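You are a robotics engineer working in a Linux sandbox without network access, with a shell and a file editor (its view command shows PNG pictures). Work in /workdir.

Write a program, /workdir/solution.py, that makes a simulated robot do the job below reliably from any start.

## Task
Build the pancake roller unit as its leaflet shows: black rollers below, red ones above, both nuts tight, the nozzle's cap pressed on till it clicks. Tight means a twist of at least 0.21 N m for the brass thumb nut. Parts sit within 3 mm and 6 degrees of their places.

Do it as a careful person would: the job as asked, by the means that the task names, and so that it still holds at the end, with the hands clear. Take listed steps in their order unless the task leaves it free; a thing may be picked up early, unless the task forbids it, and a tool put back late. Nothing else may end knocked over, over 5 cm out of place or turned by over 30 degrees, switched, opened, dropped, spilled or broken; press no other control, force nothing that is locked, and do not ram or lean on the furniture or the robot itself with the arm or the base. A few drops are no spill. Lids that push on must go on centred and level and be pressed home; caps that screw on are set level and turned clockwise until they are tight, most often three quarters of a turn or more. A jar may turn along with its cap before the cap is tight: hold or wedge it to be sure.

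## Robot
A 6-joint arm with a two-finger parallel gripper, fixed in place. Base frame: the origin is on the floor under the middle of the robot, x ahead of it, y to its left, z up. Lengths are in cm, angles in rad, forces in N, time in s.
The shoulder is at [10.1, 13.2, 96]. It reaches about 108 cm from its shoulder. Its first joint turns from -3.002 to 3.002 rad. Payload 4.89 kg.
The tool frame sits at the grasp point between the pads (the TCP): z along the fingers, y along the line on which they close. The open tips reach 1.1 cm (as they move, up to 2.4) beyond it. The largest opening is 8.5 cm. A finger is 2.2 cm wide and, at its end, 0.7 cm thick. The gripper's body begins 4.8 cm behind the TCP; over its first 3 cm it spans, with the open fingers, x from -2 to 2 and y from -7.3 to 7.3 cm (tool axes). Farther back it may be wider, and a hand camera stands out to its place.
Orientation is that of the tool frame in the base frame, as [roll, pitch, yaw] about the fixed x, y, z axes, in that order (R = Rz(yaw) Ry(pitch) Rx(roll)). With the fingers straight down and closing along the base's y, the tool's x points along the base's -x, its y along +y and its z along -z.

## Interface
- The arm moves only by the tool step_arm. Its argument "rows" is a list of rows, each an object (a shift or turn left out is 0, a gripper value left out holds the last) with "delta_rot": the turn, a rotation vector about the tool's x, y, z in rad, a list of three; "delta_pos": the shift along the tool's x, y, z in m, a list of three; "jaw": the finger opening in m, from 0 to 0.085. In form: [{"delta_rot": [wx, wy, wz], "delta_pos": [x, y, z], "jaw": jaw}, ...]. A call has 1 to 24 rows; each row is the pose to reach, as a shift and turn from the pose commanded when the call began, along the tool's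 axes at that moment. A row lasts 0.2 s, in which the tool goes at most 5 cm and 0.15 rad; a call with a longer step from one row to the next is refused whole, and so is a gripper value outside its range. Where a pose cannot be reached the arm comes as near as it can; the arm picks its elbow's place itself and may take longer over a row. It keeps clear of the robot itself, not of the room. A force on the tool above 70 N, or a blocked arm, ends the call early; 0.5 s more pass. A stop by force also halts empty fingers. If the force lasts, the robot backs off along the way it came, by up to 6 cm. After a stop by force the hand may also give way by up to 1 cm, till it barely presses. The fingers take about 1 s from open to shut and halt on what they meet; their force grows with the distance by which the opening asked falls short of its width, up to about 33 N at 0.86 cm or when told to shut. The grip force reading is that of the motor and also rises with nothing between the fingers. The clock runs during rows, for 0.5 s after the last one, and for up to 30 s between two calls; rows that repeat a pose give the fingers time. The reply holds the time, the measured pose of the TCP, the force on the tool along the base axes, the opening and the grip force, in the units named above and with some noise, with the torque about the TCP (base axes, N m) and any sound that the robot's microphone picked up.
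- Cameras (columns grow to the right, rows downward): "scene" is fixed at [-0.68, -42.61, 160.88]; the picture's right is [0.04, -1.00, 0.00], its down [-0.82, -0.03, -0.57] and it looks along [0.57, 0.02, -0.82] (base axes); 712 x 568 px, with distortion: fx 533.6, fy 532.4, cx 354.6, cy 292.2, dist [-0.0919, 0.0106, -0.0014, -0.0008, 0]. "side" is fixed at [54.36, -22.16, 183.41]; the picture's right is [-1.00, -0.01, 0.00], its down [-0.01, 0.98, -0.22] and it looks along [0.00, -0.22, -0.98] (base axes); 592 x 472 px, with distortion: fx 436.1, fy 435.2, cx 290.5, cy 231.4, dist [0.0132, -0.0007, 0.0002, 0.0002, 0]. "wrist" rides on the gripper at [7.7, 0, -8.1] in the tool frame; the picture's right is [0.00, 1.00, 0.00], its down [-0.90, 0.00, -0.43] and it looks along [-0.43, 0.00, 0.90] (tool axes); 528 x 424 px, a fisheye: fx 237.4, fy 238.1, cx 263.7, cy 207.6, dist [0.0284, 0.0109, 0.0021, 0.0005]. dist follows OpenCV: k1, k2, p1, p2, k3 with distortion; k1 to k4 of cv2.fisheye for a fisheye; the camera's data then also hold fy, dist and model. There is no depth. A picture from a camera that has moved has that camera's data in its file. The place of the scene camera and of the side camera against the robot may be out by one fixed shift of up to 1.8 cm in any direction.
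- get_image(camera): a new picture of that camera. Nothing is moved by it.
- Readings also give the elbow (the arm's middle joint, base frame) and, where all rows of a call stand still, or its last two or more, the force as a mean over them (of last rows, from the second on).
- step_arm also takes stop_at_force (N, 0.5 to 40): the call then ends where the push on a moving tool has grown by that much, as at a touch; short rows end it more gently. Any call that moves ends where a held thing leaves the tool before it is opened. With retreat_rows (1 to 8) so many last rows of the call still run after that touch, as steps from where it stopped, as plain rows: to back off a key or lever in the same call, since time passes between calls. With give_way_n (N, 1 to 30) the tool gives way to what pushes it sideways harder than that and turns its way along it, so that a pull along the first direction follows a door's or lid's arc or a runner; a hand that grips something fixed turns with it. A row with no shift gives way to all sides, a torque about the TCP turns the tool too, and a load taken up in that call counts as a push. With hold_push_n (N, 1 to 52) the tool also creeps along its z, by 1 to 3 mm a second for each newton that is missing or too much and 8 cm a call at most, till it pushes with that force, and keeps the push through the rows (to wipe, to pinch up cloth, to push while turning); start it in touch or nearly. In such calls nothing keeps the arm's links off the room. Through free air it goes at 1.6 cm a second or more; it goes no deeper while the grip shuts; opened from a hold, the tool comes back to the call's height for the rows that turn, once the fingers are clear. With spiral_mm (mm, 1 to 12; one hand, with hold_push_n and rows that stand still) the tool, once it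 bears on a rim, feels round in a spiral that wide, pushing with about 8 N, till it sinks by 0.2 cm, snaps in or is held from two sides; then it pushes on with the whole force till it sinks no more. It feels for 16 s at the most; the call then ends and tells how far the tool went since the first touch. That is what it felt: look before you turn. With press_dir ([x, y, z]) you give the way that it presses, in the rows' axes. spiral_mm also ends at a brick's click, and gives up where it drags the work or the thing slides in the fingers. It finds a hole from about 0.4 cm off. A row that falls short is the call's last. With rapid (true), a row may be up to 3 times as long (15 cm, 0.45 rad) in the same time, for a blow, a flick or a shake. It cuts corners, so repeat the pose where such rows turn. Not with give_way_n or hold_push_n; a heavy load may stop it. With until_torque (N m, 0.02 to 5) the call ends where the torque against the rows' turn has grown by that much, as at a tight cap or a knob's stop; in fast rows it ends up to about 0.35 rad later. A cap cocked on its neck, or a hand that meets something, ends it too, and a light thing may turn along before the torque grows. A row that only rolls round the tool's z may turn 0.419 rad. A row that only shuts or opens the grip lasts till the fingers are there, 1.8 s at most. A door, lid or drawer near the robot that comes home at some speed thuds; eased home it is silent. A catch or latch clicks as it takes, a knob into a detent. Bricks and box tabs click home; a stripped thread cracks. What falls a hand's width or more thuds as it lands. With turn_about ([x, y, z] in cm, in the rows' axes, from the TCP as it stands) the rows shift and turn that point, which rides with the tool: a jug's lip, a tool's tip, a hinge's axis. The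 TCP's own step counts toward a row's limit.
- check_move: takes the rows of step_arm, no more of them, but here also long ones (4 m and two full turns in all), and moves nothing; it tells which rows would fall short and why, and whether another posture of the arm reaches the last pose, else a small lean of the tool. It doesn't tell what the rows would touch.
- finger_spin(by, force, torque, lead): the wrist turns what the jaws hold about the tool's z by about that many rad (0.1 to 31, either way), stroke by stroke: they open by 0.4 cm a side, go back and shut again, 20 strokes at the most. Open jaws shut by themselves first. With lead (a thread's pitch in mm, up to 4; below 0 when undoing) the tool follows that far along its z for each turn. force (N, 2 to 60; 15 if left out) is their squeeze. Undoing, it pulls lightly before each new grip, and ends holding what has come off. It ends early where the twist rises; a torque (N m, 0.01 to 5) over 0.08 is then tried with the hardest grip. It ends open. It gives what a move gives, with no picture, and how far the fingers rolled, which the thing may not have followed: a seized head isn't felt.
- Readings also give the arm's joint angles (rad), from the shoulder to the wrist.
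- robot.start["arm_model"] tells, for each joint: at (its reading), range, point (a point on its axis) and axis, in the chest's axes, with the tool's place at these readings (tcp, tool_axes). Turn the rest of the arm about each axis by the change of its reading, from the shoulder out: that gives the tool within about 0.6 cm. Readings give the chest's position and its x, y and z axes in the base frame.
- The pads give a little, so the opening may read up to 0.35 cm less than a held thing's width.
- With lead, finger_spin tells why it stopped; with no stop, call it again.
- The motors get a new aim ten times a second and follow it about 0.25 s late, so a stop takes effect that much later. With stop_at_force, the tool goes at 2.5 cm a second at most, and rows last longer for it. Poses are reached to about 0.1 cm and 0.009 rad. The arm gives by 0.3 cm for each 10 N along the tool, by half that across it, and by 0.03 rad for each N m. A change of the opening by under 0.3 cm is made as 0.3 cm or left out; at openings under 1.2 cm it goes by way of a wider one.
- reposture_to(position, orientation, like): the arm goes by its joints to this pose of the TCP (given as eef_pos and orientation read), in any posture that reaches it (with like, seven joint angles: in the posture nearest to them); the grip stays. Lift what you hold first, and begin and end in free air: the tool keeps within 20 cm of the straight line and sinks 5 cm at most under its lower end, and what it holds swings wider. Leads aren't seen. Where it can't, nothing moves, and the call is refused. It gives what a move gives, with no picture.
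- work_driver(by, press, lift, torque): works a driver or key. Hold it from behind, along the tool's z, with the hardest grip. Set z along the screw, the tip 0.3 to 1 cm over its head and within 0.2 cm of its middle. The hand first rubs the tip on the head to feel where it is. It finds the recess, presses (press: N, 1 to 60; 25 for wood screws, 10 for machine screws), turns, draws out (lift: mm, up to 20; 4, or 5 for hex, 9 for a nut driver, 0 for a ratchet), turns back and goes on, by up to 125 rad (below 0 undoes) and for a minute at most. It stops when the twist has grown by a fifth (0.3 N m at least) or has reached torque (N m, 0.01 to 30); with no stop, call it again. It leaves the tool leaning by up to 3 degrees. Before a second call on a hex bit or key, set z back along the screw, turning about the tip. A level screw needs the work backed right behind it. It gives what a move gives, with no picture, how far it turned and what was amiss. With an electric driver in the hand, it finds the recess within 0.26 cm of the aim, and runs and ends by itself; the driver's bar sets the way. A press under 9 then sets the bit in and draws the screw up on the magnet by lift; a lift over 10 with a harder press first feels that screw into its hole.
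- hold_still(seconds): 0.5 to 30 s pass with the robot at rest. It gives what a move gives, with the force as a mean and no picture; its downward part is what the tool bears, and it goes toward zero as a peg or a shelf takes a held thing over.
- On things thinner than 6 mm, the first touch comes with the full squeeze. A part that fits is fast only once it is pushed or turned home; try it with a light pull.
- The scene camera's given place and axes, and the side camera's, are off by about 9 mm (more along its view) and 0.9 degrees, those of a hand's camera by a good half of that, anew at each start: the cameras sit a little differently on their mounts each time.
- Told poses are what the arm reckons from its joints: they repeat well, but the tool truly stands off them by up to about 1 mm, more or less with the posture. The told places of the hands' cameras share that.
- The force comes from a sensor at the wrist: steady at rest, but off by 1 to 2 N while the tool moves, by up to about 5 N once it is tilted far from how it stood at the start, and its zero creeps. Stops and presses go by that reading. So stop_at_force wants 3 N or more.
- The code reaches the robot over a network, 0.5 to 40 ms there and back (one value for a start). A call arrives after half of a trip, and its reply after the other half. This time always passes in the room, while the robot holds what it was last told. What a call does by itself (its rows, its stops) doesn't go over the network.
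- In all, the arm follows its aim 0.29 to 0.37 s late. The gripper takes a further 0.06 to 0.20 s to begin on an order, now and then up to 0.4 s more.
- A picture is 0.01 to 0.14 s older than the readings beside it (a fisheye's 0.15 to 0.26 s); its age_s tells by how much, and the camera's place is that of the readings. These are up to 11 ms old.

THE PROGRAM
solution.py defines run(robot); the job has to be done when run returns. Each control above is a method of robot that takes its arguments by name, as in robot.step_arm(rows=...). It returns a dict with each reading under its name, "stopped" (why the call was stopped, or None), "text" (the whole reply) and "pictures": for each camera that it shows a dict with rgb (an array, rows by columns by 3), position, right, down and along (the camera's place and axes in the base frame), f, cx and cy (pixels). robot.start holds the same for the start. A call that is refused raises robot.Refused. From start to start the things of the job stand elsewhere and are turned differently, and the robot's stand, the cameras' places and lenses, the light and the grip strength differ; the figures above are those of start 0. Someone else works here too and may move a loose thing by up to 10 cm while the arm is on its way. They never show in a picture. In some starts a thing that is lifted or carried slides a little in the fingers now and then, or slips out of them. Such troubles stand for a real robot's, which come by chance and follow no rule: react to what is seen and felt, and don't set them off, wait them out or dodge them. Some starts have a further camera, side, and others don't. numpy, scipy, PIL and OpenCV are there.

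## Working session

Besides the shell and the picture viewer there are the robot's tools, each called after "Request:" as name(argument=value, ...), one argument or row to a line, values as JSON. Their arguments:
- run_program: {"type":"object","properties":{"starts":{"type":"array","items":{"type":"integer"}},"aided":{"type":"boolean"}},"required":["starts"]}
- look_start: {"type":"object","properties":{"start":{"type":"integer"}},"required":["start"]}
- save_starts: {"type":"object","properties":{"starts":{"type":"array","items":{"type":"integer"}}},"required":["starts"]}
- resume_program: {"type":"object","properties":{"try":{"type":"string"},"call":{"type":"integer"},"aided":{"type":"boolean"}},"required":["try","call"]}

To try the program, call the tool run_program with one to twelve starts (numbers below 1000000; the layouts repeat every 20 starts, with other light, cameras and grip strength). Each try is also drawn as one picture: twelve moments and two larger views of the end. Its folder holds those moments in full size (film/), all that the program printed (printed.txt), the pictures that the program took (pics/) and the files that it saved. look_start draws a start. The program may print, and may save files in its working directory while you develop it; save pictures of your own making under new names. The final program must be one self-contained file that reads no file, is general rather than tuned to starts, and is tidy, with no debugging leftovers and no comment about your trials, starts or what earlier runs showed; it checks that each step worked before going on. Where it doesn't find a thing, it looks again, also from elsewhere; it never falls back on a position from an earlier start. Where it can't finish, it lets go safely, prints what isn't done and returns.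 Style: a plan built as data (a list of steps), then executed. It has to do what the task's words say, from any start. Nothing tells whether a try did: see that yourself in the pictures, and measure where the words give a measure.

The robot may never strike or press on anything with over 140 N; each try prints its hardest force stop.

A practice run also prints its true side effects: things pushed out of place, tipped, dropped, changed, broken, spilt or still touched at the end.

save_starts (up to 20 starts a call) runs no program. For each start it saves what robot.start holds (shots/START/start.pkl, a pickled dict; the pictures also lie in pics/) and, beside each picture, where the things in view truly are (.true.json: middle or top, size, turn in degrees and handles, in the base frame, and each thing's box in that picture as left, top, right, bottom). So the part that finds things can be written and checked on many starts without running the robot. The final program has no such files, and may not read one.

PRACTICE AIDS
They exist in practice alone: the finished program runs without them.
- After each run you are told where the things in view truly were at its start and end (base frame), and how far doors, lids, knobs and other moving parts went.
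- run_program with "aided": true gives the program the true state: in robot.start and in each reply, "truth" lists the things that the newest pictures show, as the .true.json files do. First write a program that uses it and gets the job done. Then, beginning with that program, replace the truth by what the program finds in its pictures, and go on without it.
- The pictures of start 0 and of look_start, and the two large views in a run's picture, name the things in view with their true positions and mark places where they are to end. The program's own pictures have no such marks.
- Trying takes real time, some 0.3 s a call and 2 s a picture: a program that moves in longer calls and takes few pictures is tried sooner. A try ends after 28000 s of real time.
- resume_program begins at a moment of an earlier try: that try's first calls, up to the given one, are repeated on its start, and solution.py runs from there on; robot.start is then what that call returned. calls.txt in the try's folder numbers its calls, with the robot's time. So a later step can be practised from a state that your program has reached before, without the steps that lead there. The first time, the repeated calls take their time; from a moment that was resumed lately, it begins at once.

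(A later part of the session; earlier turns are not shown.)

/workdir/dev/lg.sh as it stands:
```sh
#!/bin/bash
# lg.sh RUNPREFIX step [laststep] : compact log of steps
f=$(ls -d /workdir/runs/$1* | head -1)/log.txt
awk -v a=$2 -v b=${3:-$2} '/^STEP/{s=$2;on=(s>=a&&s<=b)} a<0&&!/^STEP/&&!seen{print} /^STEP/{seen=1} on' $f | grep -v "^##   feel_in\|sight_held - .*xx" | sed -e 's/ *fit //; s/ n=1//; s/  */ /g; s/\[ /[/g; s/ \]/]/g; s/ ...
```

```bash
cd /workdir && dev/lg.sh 018_start20 10 11 | head -50; dev/lg.sh 018_start25 15 16
```

```text
STEP 10 keeper bar #212 t=469 cpu=114
 plan_hold t=469 #212 keeper bar [76.1 -55.94] pitch=-0.00 off=0.0 open=3.2 on=True
take keeper bar #215 sup=0.95 d=[0 0 0] r=[0 0 -0.1]
 lower t=478 #216 left=-0.01 F=[-0.3, 0.2, 0.2] 
 set_jaw t=481 #217 open=1.79 g=32.5
held keeper bar #218 sup=0.91 d=[0.01 -0.03 0] r=[0 0 -0.1]
 ! 219 step_arm  6: the held thing left the toolNone [76.13, -55.96, 88.88] 0.8 
## keeper bar: it slipped out of the fingers
find keeper bar #222 n=4 sup=0.25 d=[0 -0.14 0] r=[0 0 -0.2]
find keeper bar #222 n=4 sup=0.03 d=[-0.37 -1.01 0] r=[0 0 7.]
find keeper bar #222 n=4 sup=0.16 d=[-0.41 -1.76 0] r=[0 0 -0.6]
find keeper bar #222 n=4 sup=0.27 d=[-0.02 0.07 0] r=[0 0 -1.7]
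find keeper bar #222 n=4 sup=0.27 d=[0.23 0.05 0] r=[0 0 -1.7]
find keeper bar #222 n=4 sup=0.27 d=[-0.12 0.05 0] r=[0 0 1.7]
find keeper bar #222 n=4 sup=0.27 d=[0.21 0.04 0] r=[0 0 -1.6]
 find keeper bar []
find keeper bar #2307 sup=0.41 d=[-0.15 -0.33 0] r=[0 0 0.8]
find keeper bar #2307 sup=0.25 d=[-0.59 -2.26 0] r=[0 0 -0.6]
find keeper bar #2307 sup=0.34 d=[0.2 -2.31 0] r=[0 0 1.8]
find keeper bar #2307 sup=0.20 d=[-0.87 0.12 0] r=[0 0 -0.6]
find keeper bar #2307 sup=0.18 d=[-0.37 -0.36 0] r=[0 0 -1.4]
find keeper bar #2307 sup=0.18 d=[0.45 -0.39 0] r=[0 0 -1.]
find keeper bar #2307 sup=0.38 d=[0.04 0.09 0] r=[0 0 0.7]
 find keeper bar []
 plan_hold t=554 #262 keeper bar [61.8 -78.93] pitch=-0.30 off=0.7 open=3.2 on=True
take keeper bar #264 sup=0.94 d=[0.01 -0.02 0] r=[0 0 0]
 lower t=569 #265 left=0.03 F=[-0.1, 0.4, -0.6] 
 set_jaw t=571 #266 open=1.79 g=30.6
held keeper bar #267 sup=0.90 d=[-0.02 0.01 0.01] r=[0 0 0.1]
 ! 268 step_arm  8: the held thing left the tool
## keeper bar: it slipped out of the fingers
find keeper bar #270 n=4 sup=0.96 d=[0.04 -0.01 0] r=[0 0 1.6]
find keeper bar #270 n=4 sup=0.39 d=[1.21 -0.38 0] r=[0 0 1.6]
find keeper bar #270 n=4 sup=0.54 d=[-0.08 -0.01 0] r=[0 0 1.7]
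find keeper bar #270 n=4 sup=0.16 d=[-0.02 -0.27 0] r=[0 0 1.5]
find keeper bar #270 n=4 sup=0.58 d=[-0.03 0.15 0] r=[0 0 1.6]
find keeper bar #270 n=4 sup=0.13 d=[-0.57 -0.03 0] r=[0 0 -1.8]
find keeper bar #270 n=4 sup=0.32 d=[-0.12 -2.03 0] r=[0 0 -1.7]
find keeper bar #270 n=4 sup=0.30 d=[-0.31 0.26 0] r=[0 0 -1.5]
 find keeper bar [(0, 3.43, [61.3, -79.4])]
 plan_hold t=583 #276 keeper bar [61.26 -79.43] pitch=-0.30 off=0.7 open=3.2 on=True
take keeper bar #278 sup=0.95 d=[0.05 -0.03 0] r=[0 0 0]
 lower t=593 #279 left=-0.01 F=[0.0, 0.6, -0.8] 
 set_jaw t=595 #280 open=1.79 g=32.8
held keeper bar #281 sup=0.93 d=[-0.04 -0.01 0.01] r=[0 0 0.1]
 lower t=604 #284 left=0.01 F=[0.4, 0.2, -0.4] 
held keeper bar #285 sup=0.82 d=[-0.01 0 0] r=[0 0 0]
frame #285 sup=0.79 d=[0.05 0.03 0] r=[0 0 0]
 lower t=609 #287 left=0.13 F=[-0.9, 0.0, 3.1] 
 set_jaw t=611 #288 open=2.56 g=0.0
STEP 15 nozzle #297 t=960 cpu=123
 plan_hold t=960 #297 nozzle [45.75 -40.15] pitch=0.00 off=0.0 open=3.9 on=True
take nozzle #299 sup=0.00 d=[0.03 0 0] r=[0 0 0]
## nozzle: it was not where it had been seen
find nozzle #302 n=4 sup=0.27 d=[-0.01 0.12 0] r=[0 0 0]
find nozzle #302 n=4 sup=0.35 d=[0.81 -0.46 0] r=[0 0 0]
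find nozzle #302 n=4 sup=0.21 d=[0.05 0.03 0] r=[0 0 0]
find nozzle #302 n=4 sup=0.12 d=[0.2 -0.15 0] r=[0 0 0]
find nozzle #302 n=4 sup=0.15 d=[0.01 -0.16 0] r=[0 0 0]
find nozzle #302 n=4 sup=0.12 d=[0.19 -0.15 0] r=[0 0 0]
find nozzle #302 n=4 sup=0.12 d=[0.09 -0.07 0] r=[0 0 0]
find nozzle on its side #302 n=4 sup=0.73 d=[0.11 0.29 0] r=[0 0 3.4]
find nozzle on its side #302 n=4 sup=0.73 d=[0.24 0.2 0] r=[0 0 -26.6]
find nozzle on its side #302 n=4 sup=0.25 d=[-0.08 0.19 0] r=[0 0 -0.9]
find nozzle on its side #302 n=4 sup=0.24 d=[0.02 0.05 0] r=[0 0 4.4]
find nozzle on its side #302 n=4 sup=0.30 d=[0.08 -0.18 0] r=[0 0 -2.]
find nozzle on its side #302 n=4 sup=0.25 d=[0.12 -0.11 0] r=[0 0 2.6]
find nozzle on its side #302 n=4 sup=0.56 d=[0.54 -0.24 0] r=[0 0 4.2]
find nozzle on its side #302 n=4 sup=0.32 d=[-0.01 -0.02 0] r=[0 0 -0.8]
find nozzle on its side #302 n=4 sup=0.28 d=[0 0.08 0] r=[0 0 -1.9]
find nozzle on its side #302 n=4 sup=0.27 d=[-0.02 -0.14 0] r=[0 0 0.8]
find nozzle on its side #302 n=4 sup=0.28 d=[-0.07 -0.18 0] r=[0 0 4.6]
find nozzle on its side #302 n=4 sup=0.33 d=[-0.08 0.08 0] r=[0 0 -2.9]
find nozzle on its side #302 n=4 sup=0.21 d=[0.15 0.19 0] r=[0 0 10.9]
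find nozzle on its side #302 n=4 sup=0.27 d=[0.62 0.47 0] r=[0 0 -18.9]
find nozzle on its side #302 n=4 sup=0.16 d=[-0.06 0.27 0] r=[0 0 -0.5]
find nozzle on its side #302 n=4 sup=0.17 d=[-0.25 -0.36 0] r=[0 0 11.7]
find nozzle on its side #302 n=4 sup=0.13 d=[0.04 -0.14 0] r=[0 0 0]
find nozzle on its side #302 n=4 sup=0.14 d=[0.07 0.22 0] r=[0 0 1.4]
find nozzle on its side #302 n=4 sup=0.20 d=[0.12 -0.13 0] r=[0 0 11.4]
find nozzle on its side #302 n=4 sup=0.22 d=[-0.06 -0.4 0] r=[0 0 -6.6]
find nozzle on its side #302 n=4 sup=0.13 d=[0.13 -0.16 0] r=[0 0 0.8]
find nozzle on its side #302 n=4 sup=0.11 d=[0.11 0.39 0] r=[0 0 7.7]
find nozzle on its side #302 n=4 sup=0.10 d=[0.17 0.28 0] r=[0 0 -9.2]
find nozzle on its side #302 n=4 sup=0.15 d=[-0.19 0.07 0] r=[0 0 5.3]
find nozzle on its side #302 n=4 sup=0.16 d=[-0.24 -0.1 0] r=[0 0 -11.7]
find nozzle on its side #302 n=4 sup=0.14 d=[0.2 -0.09 0] r=[0 0 -6.9]
find nozzle on its side #302 n=4 sup=0.12 d=[0.01 -0.32 0] r=[0 0 0.1]
find nozzle on its side #302 n=4 sup=0.12 d=[0.08 0.31 0] r=[0 0 1.]
find nozzle on its side #302 n=4 sup=0.12 d=[-0.03 -0.12 0] r=[0 0 -4.5]
find nozzle on its side #302 n=4 sup=0.13 d=[0.04 0.34 0] r=[0 0 8.6]
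find nozzle on its side #302 n=4 sup=0.15 d=[0.02 0.15 0] r=[0 0 -11.5]
find nozzle on its side #302 n=4 sup=0.15 d=[0.06 0.23 0] r=[0 0 3.6]
find nozzle on its side #302 n=4 sup=0.13 d=[-0.07 -0.22 0] r=[0 0 8.6]
find nozzle on its side #302 n=4 sup=0.13 d=[0.03 -0.23 0] r=[0 0 4.5]
find nozzle on its side #302 n=4 sup=0.12 d=[0.05 0.17 0] r=[0 0 -7.5]
find nozzle on its side #302 n=4 sup=0.13 d=[0.07 0.12 0] r=[0 0 -4.2]
find nozzle on its side #302 n=4 sup=0.18 d=[0 -0.05 0] r=[0 0 -1.5]
find nozzle on its side #302 n=4 sup=0.16 d=[-0.05 -0.07 0] r=[0 0 -9.4]
find nozzle on its side #302 n=4 sup=0.15 d=[-0.18 0.18 0] r=[0 0 5.5]
find nozzle on its side #302 n=4 sup=0.13 d=[0.06 -0.13 0] r=[0 0 0.7]
find nozzle on its side #302 n=4 sup=0.12 d=[-0.13 -0.09 0] r=[0 0 3.2]
find nozzle on its side #302 n=4 sup=0.20 d=[0.1 0.52 0] r=[0 0 7.6]
find nozzle on its side #302 n=4 sup=0.20 d=[0.35 0.4 0] r=[0 0 -22.1]
find nozzle on its side #302 n=4 sup=0.15 d=[0.09 0.02 0] r=[0 0 11.6]
find nozzle on its side #302 n=4 sup=0.19 d=[0.05 -0.29 0] r=[0 0 8.6]
find nozzle on its side #302 n=4 sup=0.10 d=[-0.04 0.03 0] r=[0 0 4.1]
find nozzle on its side #302 n=4 sup=0.13 d=[0.04 0.1 0] r=[0 0 -7.9]
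find nozzle on its side #302 n=4 sup=0.11 d=[-0.16 0.26 0] r=[0 0 -2.3]
find nozzle on its side #302 n=4 sup=0.11 d=[0.1 0.05 0] r=[0 0 -2.8]
find nozzle on its side #302 n=4 sup=0.11 d=[0.02 -0.31 0] r=[0 0 4.6]
find nozzle on its side #302 n=4 sup=0.19 d=[-0.02 0.1 0] r=[0 0 18.9]
find nozzle on its side #302 n=4 sup=0.18 d=[-0.07 -0.38 0] r=[0 0 3.2]
find nozzle on its side #302 n=4 sup=0.10 d=[0.02 0.16 0] r=[0 0 3.5]
find nozzle on its side #302 n=4 sup=0.11 d=[0.04 0.29 0] r=[0 0 4.]
find nozzle on its side #302 n=4 sup=0.14 d=[-0.05 0.22 0] r=[0 0 -0.1]
find nozzle on its side #302 n=4 sup=0.14 d=[0.06 -0.05 0] r=[0 0 3.5]
find nozzle on its side #302 n=4 sup=0.19 d=[0.2 0.16 0] r=[0 0 12.7]
find nozzle on its side #302 n=4 sup=0.21 d=[0.37 0.1 0] r=[0 0 1.]
find nozzle on its side #302 n=4 sup=0.12 d=[0.02 -0.11 0] r=[0 0 5.7]
find nozzle on its side #302 n=4 sup=0.13 d=[0 0.04 0] r=[0 0 5.8]
find nozzle on its side #302 n=4 sup=0.20 d=[-0.01 -0.11 0] r=[0 0 1.9]
find nozzle on its side #302 n=4 sup=0.24 d=[-0.4 -0.71 0] r=[0 0 -26.3]
find nozzle on its side #302 n=4 sup=0.13 d=[0.02 -0.02 0] r=[0 0 -10]
find nozzle on its side #302 n=4 sup=0.19 d=[0.65 -0.3 0] r=[0 0 -8.8]
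find nozzle on its side #302 n=4 sup=0.12 d=[0.15 0.23 0] r=[0 0 -9.4]
find nozzle on its side #302 n=4 sup=0.13 d=[-0.16 -0.14 0] r=[0 0 3.]
find nozzle on its side #302 n=4 sup=0.23 d=[0.49 0.42 0] r=[0 0 -11.6]
find nozzle on its side #302 n=4 sup=0.13 d=[-0.02 0.16 0] r=[0 0 -1.3]
find nozzle on its side #302 n=4 sup=0.13 d=[-0.11 -0.19 0] r=[0 0 4.8]
find nozzle on its side #302 n=4 sup=0.18 d=[0.06 0.23 0] r=[0 0 -11.2]
find nozzle on its side #302 n=4 sup=0.11 d=[0.08 0.01 0] r=[0 0 -0.6]
find nozzle on its side #302 n=4 sup=0.12 d=[-0.08 0.06 0] r=[0 0 -3.5]
find nozzle on its side #302 n=4 sup=0.15 d=[0.1 -0.17 0] r=[0 0 -10.7]
find nozzle on its side #302 n=4 sup=0.14 d=[0.11 0.08 0] r=[0 0 -4.1]
find nozzle on its side #302 n=4 sup=0.11 d=[-0.01 0.2 0] r=[0 0 8.9]
find nozzle on its side #302 n=4 sup=0.10 d=[0.04 0.08 0] r=[0 0 0.6]
find nozzle on its side #302 n=4 sup=0.07 d=[-0.03 0.14 0] r=[0 0 2.5]
find nozzle on its side #302 n=4 sup=0.16 d=[-0.11 0.75 0] r=[0 0 -5.6]
find nozzle on its side #302 n=4 sup=0.16 d=[-0.2 0.2 0] r=[0 0 -11.1]
find nozzle on its side #302 n=4 sup=0.13 d=[0.17 0.2 0] r=[0 0 0.7]
find nozzle on its side #302 n=4 sup=0.09 d=[0.05 0.1 0] r=[0 0 0.7]
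find nozzle on its side #302 n=4 sup=0.10 d=[0.03 -0.14 0] r=[0 0 6.4]
find nozzle on its side #302 n=4 sup=0.09 d=[-0.05 -0.11 0] r=[0 0 -4.7]
find nozzle on its side #302 n=4 sup=0.10 d=[-0.05 0.1 0] r=[0 0 0]
find nozzle leaning #302 n=4 sup=0.40 d=[-0.26 -0.21 0] r=[0 0 -6.6]
find nozzle leaning #302 n=4 sup=0.32 d=[0.06 -0.09 0] r=[0 0 5.1]
find nozzle leaning #302 n=4 sup=0.29 d=[-0.06 0.01 0] r=[0 0 -3.5]
find nozzle leaning #302 n=4 sup=0.29 d=[0.1 0.1 0] r=[0 0 1.7]
find nozzle leaning #302 n=4 sup=0.28 d=[-0.06 0.02 0] r=[0 0 6.1]
find nozzle leaning #302 n=4 sup=0.36 d=[0.09 0.24 0] r=[0 0 0.9]
find nozzle leaning #302 n=4 sup=0.38 d=[-0.15 0.19 0] r=[0 0 5.7]
find nozzle leaning #302 n=4 sup=0.34 d=[0.07 0.02 0] r=[0 0 3.4]
find nozzle leaning #302 n=4 sup=0.35 d=[0.02 0.2 0] r=[0 0 8.6]
find nozzle leaning #302 n=4 sup=0.25 d=[0.02 0.07 0] r=[0 0 2.6]
find nozzle leaning #302 n=4 sup=0.32 d=[0.14 -0.29 0] r=[0 0 12.]
find nozzle leaning #302 n=4 sup=0.36 d=[0.24 -0.26 0] r=[0 0 -6.6]
find nozzle leaning #302 n=4 sup=0.16 d=[0 -0.06 0] r=[0 0 7.2]
find nozzle leaning #302 n=4 sup=0.18 d=[-0.06 -0.3 0] r=[0 0 -7.7]
find nozzle leaning #302 n=4 sup=0.14 d=[-0.1 -0.09 0] r=[0 0 -4.8]
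find nozzle leaning #302 n=4 sup=0.14 d=[0.01 -0.16 0] r=[0 0 -3.6]
find nozzle leaning #302 n=4 sup=0.29 d=[0.01 -0.63 0] r=[0 0 -10.9]
find nozzle leaning #302 n=4 sup=0.26 d=[-0.24 -0.4 0] r=[0 0 -34.3]
find nozzle leaning #302 n=4 sup=0.16 d=[-0.08 0.1 0] r=[0 0 -10.2]
find nozzle leaning #302 n=4 sup=0.17 d=[0.19 0.18 0] r=[0 0 6.8]
find nozzle leaning #302 n=4 sup=0.13 d=[-0.05 0.06 0] r=[0 0 4.6]
find nozzle leaning #302 n=4 sup=0.17 d=[0.02 0.4 0] r=[0 0 -2.5]
find nozzle leaning #302 n=4 sup=0.21 d=[-0.22 0.29 0] r=[0 0 -1.1]
find nozzle leaning #302 n=4 sup=0.17 d=[-0.02 0.13 0] r=[0 0 2.3]
find nozzle leaning #302 n=4 sup=0.11 d=[0.07 -0.09 0] r=[0 0 2.5]
find nozzle leaning #302 n=4 sup=0.12 d=[0.16 0.03 0] r=[0 0 -0.4]
find nozzle leaning #302 n=4 sup=0.18 d=[0.71 0.12 0] r=[0 0 8.8]
find nozzle leaning #302 n=4 sup=0.11 d=[0.08 -0.12 0] r=[0 0 -5.2]
find nozzle leaning #302 n=4 sup=0.11 d=[0.06 0.18 0] r=[0 0 -5.2]
find nozzle leaning #302 n=4 sup=0.14 d=[0.04 0.21 0] r=[0 0 -0.4]
find nozzle leaning #302 n=4 sup=0.13 d=[0.05 0 0] r=[0 0 5.3]
find nozzle leaning #302 n=4 sup=0.19 d=[-0.3 -0.28 0] r=[0 0 -3.7]
find nozzle leaning #302 n=4 sup=0.18 d=[-0.13 0.2 0] r=[0 0 2.2]
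find nozzle leaning #302 n=4 sup=0.10 d=[0.05 -0.03 0] r=[0 0 -5.7]
find nozzle leaning #302 n=4 sup=0.17 d=[0.14 0.39 0] r=[0 0 -2.5]
find nozzle leaning #302 n=4 sup=0.12 d=[-0.06 -0.22 0] r=[0 0 -7.3]
find nozzle leaning #302 n=4 sup=0.15 d=[0.05 0.12 0] r=[0 0 4.]
find nozzle leaning #302 n=4 sup=0.19 d=[0.09 -0.05 0] r=[0 0 -6.5]
find nozzle leaning #302 n=4 sup=0.18 d=[-0.02 0.24 0] r=[0 0 -6.5]
find nozzle leaning #302 n=4 sup=0.14 d=[0.09 -0.18 0] r=[0 0 -5.9]
find nozzle leaning #302 n=4 sup=0.25 d=[0.08 -0.84 0] r=[0 0 -10.7]
find nozzle leaning #302 n=4 sup=0.19 d=[0.07 -0.14 0] r=[0 0 4.4]
find nozzle leaning #302 n=4 sup=0.16 d=[0.08 -0.03 0] r=[0 0 7.3]
find nozzle leaning #302 n=4 sup=0.18 d=[0.05 0.15 0] r=[0 0 4.3]
find nozzle leaning #302 n=4 sup=0.18 d=[0.1 0.07 0] r=[0 0 7.8]
find nozzle leaning #302 n=4 sup=0.16 d=[-0.15 0.33 0] r=[0 0 7.3]
find nozzle leaning #302 n=4 sup=0.15 d=[-0.15 -0.07 0] r=[0 0 2.4]
find nozzle leaning #302 n=4 sup=0.16 d=[0.02 -0.18 0] r=[0 0 -0.7]
find nozzle leaning #302 n=4 sup=0.13 d=[0.01 0.07 0] r=[0 0 -1.2]
find nozzle leaning #302 n=4 sup=0.17 d=[0.01 0.01 0] r=[0 0 1.2]
find nozzle leaning #302 n=4 sup=0.20 d=[-0.12 -0.62 0] r=[0 0 -14.3]
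find nozzle leaning #302 n=4 sup=0.19 d=[-0.26 -0.24 0] r=[0 0 5.3]
find nozzle leaning #302 n=4 sup=0.17 d=[-0.11 0.04 0] r=[0 0 0.5]
find nozzle leaning #302 n=4 sup=0.15 d=[-0.13 0.03 0] r=[0 0 -12.4]
find nozzle leaning #302 n=4 sup=0.13 d=[0.03 0.15 0] r=[0 0 -2.5]
find nozzle leaning #302 n=4 sup=0.11 d=[0.07 -0.22 0] r=[0 0 0]
find nozzle leaning #302 n=4 sup=0.12 d=[0.09 0.09 0] r=[0 0 -0.3]
find nozzle leaning #302 n=4 sup=0.11 d=[-0.08 0.14 0] r=[0 0 0.5]
find nozzle leaning #302 n=4 sup=0.21 d=[0.79 0.06 0] r=[0 0 5.6]
find nozzle leaning #302 n=4 sup=0.11 d=[0.2 0.08 0] r=[0 0 1.]
find nozzle leaning #302 n=4 sup=0.15 d=[0.07 0 0] r=[0 0 -3.6]
find nozzle leaning #302 n=4 sup=0.14 d=[0.04 0.07 0] r=[0 0 -0.2]
find nozzle leaning #302 n=4 sup=0.20 d=[-0.06 -0.46 0] r=[0 0 -4.1]
find nozzle leaning #302 n=4 sup=0.16 d=[0.01 -0.24 0] r=[0 0 -12.4]
find nozzle leaning #302 n=4 sup=0.17 d=[0.01 -0.24 0] r=[0 0 -6.3]
find nozzle leaning #302 n=4 sup=0.15 d=[0.02 -0.11 0] r=[0 0 -3.1]
find nozzle leaning #302 n=4 sup=0.13 d=[0.06 -0.01 0] r=[0 0 2.7]
find nozzle leaning #302 n=4 sup=0.16 d=[0.14 0.13 0] r=[0 0 -8.3]
find nozzle leaning #302 n=4 sup=0.15 d=[0.13 0.08 0] r=[0 0 0.3]
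find nozzle leaning #302 n=4 sup=0.11 d=[0.17 -0.1 0] r=[0 0 3.]
find nozzle leaning #302 n=4 sup=0.12 d=[0.13 0.18 0] r=[0 0 -2.6]
find nozzle leaning #302 n=4 sup=0.13 d=[0.23 -0.28 0] r=[0 0 -5.6]
find nozzle leaning #302 n=4 sup=0.18 d=[0.17 -0.15 0] r=[0 0 6.5]
find nozzle leaning #302 n=4 sup=0.16 d=[-0.11 -0.12 0] r=[0 0 -4.4]
find nozzle leaning #302 n=4 sup=0.14 d=[0.14 0.01 0] r=[0 0 -1.6]
find nozzle leaning #302 n=4 sup=0.13 d=[0.17 0.07 0] r=[0 0 6.3]
find nozzle leaning #302 n=4 sup=0.13 d=[-0.07 0.03 0] r=[0 0 1.]
find nozzle leaning #302 n=4 sup=0.13 d=[0.08 0.16 0] r=[0 0 -7.9]
find nozzle leaning #302 n=4 sup=0.10 d=[-0.04 0 0] r=[0 0 2.7]
find nozzle leaning #302 n=4 sup=0.16 d=[0.06 0.12 0] r=[0 0 8.4]
find nozzle leaning #302 n=4 sup=0.17 d=[0.1 0.01 0] r=[0 0 -3.7]
find nozzle leaning #302 n=4 sup=0.14 d=[0.01 0.21 0] r=[0 0 -8.5]
find nozzle leaning #302 n=4 sup=0.13 d=[0.06 -0.01 0] r=[0 0 -4.]
find nozzle leaning #302 n=4 sup=0.14 d=[0.11 -0.16 0] r=[0 0 0.3]
 find nozzle [(1, 3.17, [42.4, -44.4])]
 plan_hold t=986 #308 nozzle on its side [42.43 -44.4] pitch=-0.47 off=-1.1 open=4.3 on=True
take nozzle on its side #310 sup=0.72 d=[0.06 0.01 0] r=[0 0 -0.9]
 lower t=1020 #311 left=0.01 F=[1.6, -1.4, 0.4] 
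 set_jaw t=1023 #312 open=2.92 g=37.7
held nozzle on its side #313 sup=0.84 d=[0.02 0 0.01] r=[0 0 0]
held nozzle #316 sup=0.84 d=[0.02 -0.01 -0.04] r=[0.1 0 0]
 lower t=1043 #317 left=0.06 F=[-1.0, 1.8, -0.1] 
 lower t=1047 #318 left=0.39 F=[-1.7, 1.3, 0.3] stop=True
 set_jaw t=1049 #319 open=3.79 g=0.2
 set_jaw t=1051 #320 open=4.39 g=0.1
## set_down t=1051 #320 [46.09 -50.97 73.88]
find nozzle #323 n=4 sup=0.80 d=[0 -0.14 0] r=[0 0 0]
find nozzle #323 n=4 sup=0.27 d=[0 -0.09 0] r=[0 0 0]
find nozzle #323 n=4 sup=0.20 d=[0.2 0.09 0] r=[0 0 0]
find nozzle #323 n=4 sup=0.33 d=[1.17 -0.36 0] r=[0 0 0]
find nozzle #323 n=4 sup=0.34 d=[1.3 -0.59 0] r=[0 0 0]
find nozzle #323 n=4 sup=0.31 d=[1.55 -0.37 0] r=[0 0 0]
find nozzle #323 n=4 sup=0.33 d=[1.4 -0.39 0] r=[0 0 0]
find nozzle on its side #323 n=4 sup=0.21 d=[-0.11 -0.12 0] r=[0 0 2.6]
find nozzle on its side #323 n=4 sup=0.22 d=[-0.07 0.15 0] r=[0 0 0]
find nozzle on its side #323 n=4 sup=0.22 d=[-0.06 0.11 0] r=[0 0 5.]
find nozzle on its side #323 n=4 sup=0.21 d=[0 -0.19 0] r=[0 0 -0.9]
find nozzle on its side #323 n=4 sup=0.25 d=[-0.01 -0.1 0] r=[0 0 6.1]
find nozzle on its side #323 n=4 sup=0.27 d=[-0.01 -0.04 0] r=[0 0 -3.]
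find nozzle on its side #323 n=4 sup=0.26 d=[-0.11 0.16 0] r=[0 0 3.6]
find nozzle on its side #323 n=4 sup=0.25 d=[-0.14 -0.11 0] r=[0 0 -0.3]
find nozzle on its side #323 n=4 sup=0.23 d=[-0.09 -0.04 0] r=[0 0 -0.3]
find nozzle on its side #323 n=4 sup=0.20 d=[-0.05 0 0] r=[0 0 -10.7]
find nozzle on its side #323 n=4 sup=0.26 d=[0.06 -0.05 0] r=[0 0 7.6]
find nozzle on its side #323 n=4 sup=0.25 d=[0.03 0.04 0] r=[0 0 -2.5]
find nozzle on its side #323 n=4 sup=0.18 d=[-0.01 -0.2 0] r=[0 0 1.7]
find nozzle on its side #323 n=4 sup=0.12 d=[-0.17 -0.16 0] r=[0 0 3.3]
find nozzle on its side #323 n=4 sup=0.13 d=[0.02 -0.11 0] r=[0 0 12.6]
find nozzle on its side #323 n=4 sup=0.15 d=[-0.06 0.13 0] r=[0 0 -0.2]
find nozzle on its side #323 n=4 sup=0.15 d=[-0.22 -0.16 0] r=[0 0 9.5]
find nozzle on its side #323 n=4 sup=0.15 d=[-0.23 0.12 0] r=[0 0 0.3]
find nozzle on its side #323 n=4 sup=0.17 d=[0.79 0.47 0] r=[0 0 -10.7]
find nozzle on its side #323 n=4 sup=0.09 d=[0.12 -0.04 0] r=[0 0 -5.3]
find nozzle on its side #323 n=4 sup=0.11 d=[-0.05 0.07 0] r=[0 0 10.3]
find nozzle on its side #323 n=4 sup=0.09 d=[0.18 -0.01 0] r=[0 0 -4.6]
find nozzle on its side #323 n=4 sup=0.10 d=[-0.09 0.13 0] r=[0 0 1.5]
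find nozzle on its side #323 n=4 sup=0.15 d=[-0.08 -0.36 0] r=[0 0 6.4]
find nozzle on its side #323 n=4 sup=0.21 d=[-0.09 -0.2 0] r=[0 0 0.8]
find nozzle on its side #323 n=4 sup=0.15 d=[-0.03 -0.42 0] r=[0 0 -4.]
find nozzle on its side #323 n=4 sup=0.21 d=[0.35 0.04 0] r=[0 0 22.]
find nozzle on its side #323 n=4 sup=0.25 d=[0.22 0.09 0] r=[0 0 0.2]
find nozzle on its side #323 n=4 sup=0.23 d=[0.23 -0.33 0] r=[0 0 -29.3]
find nozzle on its side #323 n=4 sup=0.16 d=[-0.49 0.63 0] r=[0 0 3.4]
find nozzle on its side #323 n=4 sup=0.10 d=[-0.14 0.17 0] r=[0 0 -1.7]
find nozzle on its side #323 n=4 sup=0.07 d=[0.01 -0.25 0] r=[0 0 -1.4]
find nozzle on its side #323 n=4 sup=0.26 d=[0.25 0.13 0] r=[0 0 24.8]
find nozzle on its side #323 n=4 sup=0.25 d=[0.32 -0.01 0] r=[0 0 -2.7]
find nozzle on its side #323 n=4 sup=0.29 d=[0.35 -0.04 0] r=[0 0 -27.7]
find nozzle on its side #323 n=4 sup=0.11 d=[-0.03 0.21 0] r=[0 0 3.9]
find nozzle on its side #323 n=4 sup=0.14 d=[0.07 -0.23 0] r=[0 0 -8.3]
find nozzle on its side #323 n=4 sup=0.08 d=[0.22 -0.08 0] r=[0 0 2.6]
find nozzle on its side #323 n=4 sup=0.30 d=[1.45 -0.08 0] r=[0 0 13.8]
find nozzle on its side #323 n=4 sup=0.14 d=[0.14 0.19 0] r=[0 0 -12.2]
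find nozzle on its side #323 n=4 sup=0.06 d=[0.01 0.29 0] r=[0 0 -5.1]
find nozzle on its side #323 n=4 sup=0.10 d=[-0.2 0.16 0] r=[0 0 13.3]
find nozzle on its side #323 n=4 sup=0.11 d=[0.04 0.27 0] r=[0 0 -6.9]
find nozzle on its side #323 n=4 sup=0.10 d=[-0.14 0.33 0] r=[0 0 3.5]
find nozzle on its side #323 n=4 sup=0.09 d=[-0.01 0.06 0] r=[0 0 -11.1]
find nozzle on its side #323 n=4 sup=0.21 d=[0.46 -0.03 0] r=[0 0 -12.4]
find nozzle on its side #323 n=4 sup=0.18 d=[-0.42 -1.44 0] r=[0 0 -38.1]
find nozzle on its side #323 n=4 sup=0.10 d=[-0.22 0.02 0] r=[0 0 0.8]
find nozzle on its side #323 n=4 sup=0.15 d=[0.19 -0.14 0] r=[0 0 0.3]
find nozzle on its side #323 n=4 sup=0.11 d=[0.01 0.16 0] r=[0 0 -4.1]
find nozzle on its side #323 n=4 sup=0.10 d=[0.22 0.19 0] r=[0 0 15.8]
find nozzle on its side #323 n=4 sup=0.19 d=[0.2 0.22 0] r=[0 0 -0.4]
find nozzle on its side #323 n=4 sup=0.20 d=[0.39 -0.06 0] r=[0 0 -28.1]
find nozzle on its side #323 n=4 sup=0.06 d=[0.17 0.38 0] r=[0 0 -6.1]
find nozzle on its side #323 n=4 sup=0.11 d=[0.06 0.17 0] r=[0 0 -2.3]
find nozzle on its side #323 n=4 sup=0.10 d=[0.11 -0.32 0] r=[0 0 -0.5]
find nozzle on its side #323 n=4 sup=0.23 d=[0.04 0.56 0] r=[0 0 27.7]
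find nozzle on its side #323 n=4 sup=0.19 d=[0.16 -0.05 0] r=[0 0 1.]
find nozzle on its side #323 n=4 sup=0.15 d=[0.16 0.07 0] r=[0 0 -16.5]
find nozzle on its side #323 n=4 sup=0.08 d=[0.11 0.32 0] r=[0 0 4.1]
find nozzle on its side #323 n=4 sup=0.11 d=[0.1 -0.1 0] r=[0 0 -2.4]
find nozzle on its side #323 n=4 sup=0.13 d=[-0.82 -0.61 0] r=[0 0 -3.4]
find nozzle on its side #323 n=4 sup=0.09 d=[0.02 -0.04 0] r=[0 0 -0.5]
find nozzle on its side #323 n=4 sup=0.28 d=[0.64 0.72 0] r=[0 0 21.]
find nozzle on its side #323 n=4 sup=0.28 d=[0.97 0.71 0] r=[0 0 -8.2]
find nozzle on its side #323 n=4 sup=0.11 d=[0.17 0.07 0] r=[0 0 -9.9]
find nozzle on its side #323 n=4 sup=0.07 d=[0.03 0.02 0] r=[0 0 -2.7]
find nozzle on its side #323 n=4 sup=0.07 d=[0.08 -0.22 0] r=[0 0 6.7]
find nozzle on its side #323 n=4 sup=0.10 d=[-0.04 0.24 0] r=[0 0 0.5]
find nozzle on its side #323 n=4 sup=0.18 d=[-0.12 -0.25 0] r=[0 0 15.2]
find nozzle on its side #323 n=4 sup=0.23 d=[-0.16 -0.14 0] r=[0 0 -8.6]
find nozzle on its side #323 n=4 sup=0.08 d=[0.13 0.05 0] r=[0 0 -5.2]
find nozzle on its side #323 n=4 sup=0.21 d=[-0.02 -0.23 0] r=[0 0 0.3]
find nozzle on its side #323 n=4 sup=0.17 d=[-0.15 -0.43 0] r=[0 0 -12.1]
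find nozzle on its side #323 n=4 sup=0.07 d=[0.16 0.05 0] r=[0 0 -6.8]
find nozzle on its side #323 n=4 sup=0.20 d=[0.24 -0.1 0] r=[0 0 -3.3]
find nozzle on its side #323 n=4 sup=0.20 d=[0.22 -0.38 0] r=[0 0 -29.2]
find nozzle on its side #323 n=4 sup=0.09 d=[0.13 -0.36 0] r=[0 0 6.1]
find nozzle on its side #323 n=4 sup=0.13 d=[0.28 0.15 0] r=[0 0 -1.3]
find nozzle on its side #323 n=4 sup=0.17 d=[0.78 0.47 0] r=[0 0 -14.5]
find nozzle on its side #323 n=4 sup=0.11 d=[-0.22 0.14 0] r=[0 0 -1.]
find nozzle on its side #323 n=4 sup=0.25 d=[0.33 0 0] r=[0 0 -1.4]
find nozzle on its side #323 n=4 sup=0.19 d=[0.3 0.18 0] r=[0 0 -18.8]
find nozzle on its side #323 n=4 sup=0.10 d=[0.1 0.39 0] r=[0 0 5.9]
find nozzle leaning #323 n=4 sup=0.31 d=[0.07 0.13 0] r=[0 0 -0.7]
find nozzle leaning #323 n=4 sup=0.31 d=[0.08 0.11 0] r=[0 0 -3.3]
find nozzle leaning #323 n=4 sup=0.23 d=[0.06 0.02 0] r=[0 0 0]
find nozzle leaning #323 n=4 sup=0.26 d=[0.18 0.04 0] r=[0 0 -5.3]
find nozzle leaning #323 n=4 sup=0.22 d=[-0.05 0.1 0] r=[0 0 1.9]
find nozzle leaning #323 n=4 sup=0.29 d=[0.55 0.25 0] r=[0 0 11.4]
find nozzle leaning #323 n=4 sup=0.33 d=[0.68 -0.17 0] r=[0 0 -3.4]
find nozzle leaning #323 n=4 sup=0.27 d=[0.53 -0.17 0] r=[0 0 0.8]
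find nozzle leaning #323 n=4 sup=0.22 d=[0.1 -0.01 0] r=[0 0 0.9]
find nozzle leaning #323 n=4 sup=0.24 d=[0.12 -0.11 0] r=[0 0 -2.1]
find nozzle leaning #323 n=4 sup=0.33 d=[0.34 -0.12 0] r=[0 0 4.5]
find nozzle leaning #323 n=4 sup=0.28 d=[0 -0.04 0] r=[0 0 1.3]
find nozzle leaning #323 n=4 sup=0.09 d=[-0.11 -0.07 0] r=[0 0 2.6]
find nozzle leaning #323 n=4 sup=0.11 d=[-0.17 0.02 0] r=[0 0 -2.5]
find nozzle leaning #323 n=4 sup=0.08 d=[-0.06 0.11 0] r=[0 0 -1.5]
find nozzle leaning #323 n=4 sup=0.10 d=[-0.01 0.29 0] r=[0 0 -2.]
find nozzle leaning #323 n=4 sup=0.20 d=[-0.69 -0.44 0] r=[0 0 -13.2]
find nozzle leaning #323 n=4 sup=0.09 d=[0.07 -0.19 0] r=[0 0 4.6]
find nozzle leaning #323 n=4 sup=0.14 d=[0.32 0.23 0] r=[0 0 13.5]
find nozzle leaning #323 n=4 sup=0.13 d=[0.3 -0.22 0] r=[0 0 4.8]
find nozzle leaning #323 n=4 sup=0.13 d=[0.2 0.08 0] r=[0 0 -4.3]
find nozzle leaning #323 n=4 sup=0.09 d=[0 -0.13 0] r=[0 0 -0.6]
find nozzle leaning #323 n=4 sup=0.16 d=[0.16 0.54 0] r=[0 0 -5.9]
find nozzle leaning #323 n=4 sup=0.09 d=[-0.03 -0.12 0] r=[0 0 1.]
find nozzle leaning #323 n=4 sup=0.10 d=[-0.23 0.22 0] r=[0 0 -3.3]
find nozzle leaning #323 n=4 sup=0.07 d=[0.12 0.19 0] r=[0 0 2.5]
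find nozzle leaning #323 n=4 sup=0.17 d=[0.11 -0.31 0] r=[0 0 4.]
find nozzle leaning #323 n=4 sup=0.26 d=[0.16 -0.86 0] r=[0 0 -9.1]
find nozzle leaning #323 n=4 sup=0.16 d=[0.02 -0.08 0] r=[0 0 -7.6]
find nozzle leaning #323 n=4 sup=0.10 d=[-0.28 -0.04 0] r=[0 0 1.2]
find nozzle leaning #323 n=4 sup=0.21 d=[0.98 0.32 0] r=[0 0 -17.]
find nozzle leaning #323 n=4 sup=0.25 d=[-0.12 0.88 0] r=[0 0 21.5]
find nozzle leaning #323 n=4 sup=0.22 d=[0.14 0.4 0] r=[0 0 9.]
find nozzle leaning #323 n=4 sup=0.09 d=[0.07 -0.23 0] r=[0 0 4.5]
find nozzle leaning #323 n=4 sup=0.07 d=[-0.1 -0.03 0] r=[0 0 1.9]
find nozzle leaning #323 n=4 sup=0.10 d=[-0.17 -0.11 0] r=[0 0 -0.4]
find nozzle leaning #323 n=4 sup=0.10 d=[-0.07 -0.16 0] r=[0 0 1.1]
find nozzle leaning #323 n=4 sup=0.13 d=[-0.19 -0.16 0] r=[0 0 -8.4]
find nozzle leaning #323 n=4 sup=0.09 d=[-0.2 0.08 0] r=[0 0 -9.2]
find nozzle leaning #323 n=4 sup=0.12 d=[-0.03 0.06 0] r=[0 0 -6.9]
find nozzle leaning #323 n=4 sup=0.23 d=[-0.25 -0.48 0] r=[0 0 -11.9]
find nozzle leaning #323 n=4 sup=0.11 d=[0.2 0.01 0] r=[0 0 3.8]
find nozzle leaning #323 n=4 sup=0.16 d=[0.28 -0.22 0] r=[0 0 -6.7]
find nozzle leaning #323 n=4 sup=0.20 d=[0.54 -0.37 0] r=[0 0 1.8]
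find nozzle leaning #323 n=4 sup=0.15 d=[0.19 -0.24 0] r=[0 0 -12.8]
find nozzle leaning #323 n=4 sup=0.26 d=[-0.45 0.41 0] r=[0 0 24.1]
find nozzle leaning #323 n=4 sup=0.23 d=[-0.02 0.51 0] r=[0 0 -2.9]
find nozzle leaning #323 n=4 sup=0.07 d=[0.06 -0.21 0] r=[0 0 -4.3]
find nozzle leaning #323 n=4 sup=0.09 d=[-0.05 -0.18 0] r=[0 0 2.2]
find nozzle leaning #323 n=4 sup=0.12 d=[-0.16 -0.04 0] r=[0 0 -4.1]
find nozzle leaning #323 n=4 sup=0.08 d=[-0.1 0.1 0] r=[0 0 -1.7]
find nozzle leaning #323 n=4 sup=0.09 d=[0.13 0.17 0] r=[0 0 -7.]
find nozzle leaning #323 n=4 sup=0.16 d=[-0.04 -0.43 0] r=[0 0 -9.2]
find nozzle leaning #323 n=4 sup=0.12 d=[0.04 -0.12 0] r=[0 0 5.8]
find nozzle leaning #323 n=4 sup=0.12 d=[0.12 -0.08 0] r=[0 0 -3.6]
find nozzle leaning #323 n=4 sup=0.15 d=[0.46 0.12 0] r=[0 0 -3.4]
find nozzle leaning #323 n=4 sup=0.15 d=[0.26 0.18 0] r=[0 0 -4.7]
find nozzle leaning #323 n=4 sup=0.22 d=[-0.38 0.45 0] r=[0 0 23.6]
find nozzle leaning #323 n=4 sup=0.22 d=[-0.1 0.52 0] r=[0 0 -3.4]
find nozzle leaning #323 n=4 sup=0.08 d=[0.01 -0.16 0] r=[0 0 -4.3]
find nozzle leaning #323 n=4 sup=0.10 d=[-0.18 0.07 0] r=[0 0 2.4]
find nozzle leaning #323 n=4 sup=0.08 d=[0.09 0.04 0] r=[0 0 4.9]
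find nozzle leaning #323 n=4 sup=0.15 d=[0.14 -0.49 0] r=[0 0 2.]
find nozzle leaning #323 n=4 sup=0.10 d=[-0.03 0.11 0] r=[0 0 -1.6]
find nozzle leaning #323 n=4 sup=0.16 d=[0.26 0.42 0] r=[0 0 21.1]
find nozzle leaning #323 n=4 sup=0.16 d=[0.4 0.16 0] r=[0 0 1.5]
find nozzle leaning #323 n=4 sup=0.12 d=[0.2 0.01 0] r=[0 0 -2.1]
find nozzle leaning #323 n=4 sup=0.11 d=[-0.07 -0.22 0] r=[0 0 4.8]
find nozzle leaning #323 n=4 sup=0.13 d=[0.14 0.29 0] r=[0 0 -0.1]
find nozzle leaning #323 n=4 sup=0.09 d=[0.2 -0.14 0] r=[0 0 3.8]
find nozzle leaning #323 n=4 sup=0.09 d=[-0.02 -0.2 0] r=[0 0 0.8]
find nozzle leaning #323 n=4 sup=0.12 d=[-0.15 -0.03 0] r=[0 0 7.]
find nozzle leaning #323 n=4 sup=0.09 d=[-0.17 -0.21 0] r=[0 0 6.6]
find nozzle leaning #323 n=4 sup=0.11 d=[-0.23 -0.02 0] r=[0 0 3.5]
find nozzle leaning #323 n=4 sup=0.07 d=[-0.09 0.05 0] r=[0 0 -3.9]
find nozzle leaning #323 n=4 sup=0.08 d=[-0.17 0.2 0] r=[0 0 -2.4]
find nozzle leaning #323 n=4 sup=0.14 d=[-0.06 -0.33 0] r=[0 0 -13.6]
find nozzle leaning #323 n=4 sup=0.12 d=[0.1 -0.14 0] r=[0 0 5.]
find nozzle leaning #323 n=4 sup=0.18 d=[0.65 0.39 0] r=[0 0 13.4]
find nozzle leaning #323 n=4 sup=0.09 d=[-0.25 0.06 0] r=[0 0 -8.2]
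find nozzle leaning #323 n=4 sup=0.09 d=[0.25 0.21 0] r=[0 0 2.3]
find nozzle leaning #323 n=4 sup=0.18 d=[-0.28 0.29 0] r=[0 0 23.]
find nozzle leaning #323 n=4 sup=0.18 d=[-0.1 0.39 0] r=[0 0 -6.7]
find nozzle leaning #323 n=4 sup=0.10 d=[-0.01 -0.21 0] r=[0 0 -5.]
 find nozzle [(0, 3.11, [46.1, -50.9])]
 plan_hold t=1066 #329 nozzle [46.11 -50.93] pitch=-0.00 off=0.0 open=3.9 on=True
take nozzle #331 sup=0.69 d=[0 -0.01 0] r=[0 0 0]
 lower t=1103 #332 left=0.06 F=[1.4, -0.4, 0.0] 
 set_jaw t=1106 #333 open=3.0 g=31.3
held nozzle #334 sup=0.80 d=[-0.03 -0.01 0] r=[0 0 0]
 lower t=1114 #336 left=-0.01 F=[2.1, 0.6, 0.4] 
held nozzle #337 sup=0.82 d=[-0.02 0.01 0] r=[0 0 0]
frame #337 sup=0.77 d=[0 0.02 0] r=[0 0 0.1]
 lower t=1118 #339 left=0.02 F=[1.4, 0.0, -0.8] 
 set_jaw t=1120 #340 open=3.76 g=0.1
frame #342 sup=0.72 d=[-0.03 -0.01 0] r=[0 0 0]
inspect nozzle #342 sup=0.69 d=[0.01 0.01 0] r=[0 0 0]
STEP 16 cap #342 t=1122 cpu=201
 plan_hold t=1122 #342 cap [81.89 -46.53] pitch=0.00 off=0.0 open=3.7 on=True
take cap #345 sup=0.96 d=[-0.03 0.03 0] r=[0 0 0]
 lower t=1136 #346 left=-0.03 F=[1.2, 0.1, 0.6] 
 set_jaw t=1138 #347 open=2.35 g=18.1
held cap #348 sup=0.91 d=[-0.01 -0.02 0] r=[0 0 0]
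 lower t=1149 #351 left=-0.01 F=[1.5, 0.3, 0.1] 
held cap #352 sup=0.82 d=[0.01 0 0] r=[0 0 0]
frame #352 sup=0.67 d=[-0.04 0.02 0] r=[0 0 -0.2]
 lower t=1152 #354 left=0.20 F=[1.9, -0.1, 0.6] stop=True
 set_jaw t=1154 #355 open=3.12 g=0.1
frame #357 sup=0.73 d=[-0.01 0.01 0] r=[0 0 0]
inspect cap #357 sup=0.75 d=[0.14 0.01 0] r=[0 0 0]
 lower t=1164 #361 left=0.47 F=[1.7, 0.1, 0.5] stop=True
 ! 369 step_arm None snap [68.18, -41.09, 91.45] 0.0 
 set_jaw t=1178 #371 open=3.4 g=0.0
frame #373 sup=0.71 d=[0 -0.01 0] r=[0 0 -0.1]
inspect cap #373 sup=0.81 d=[0.03 -0.06 0] r=[0 0 0]
```

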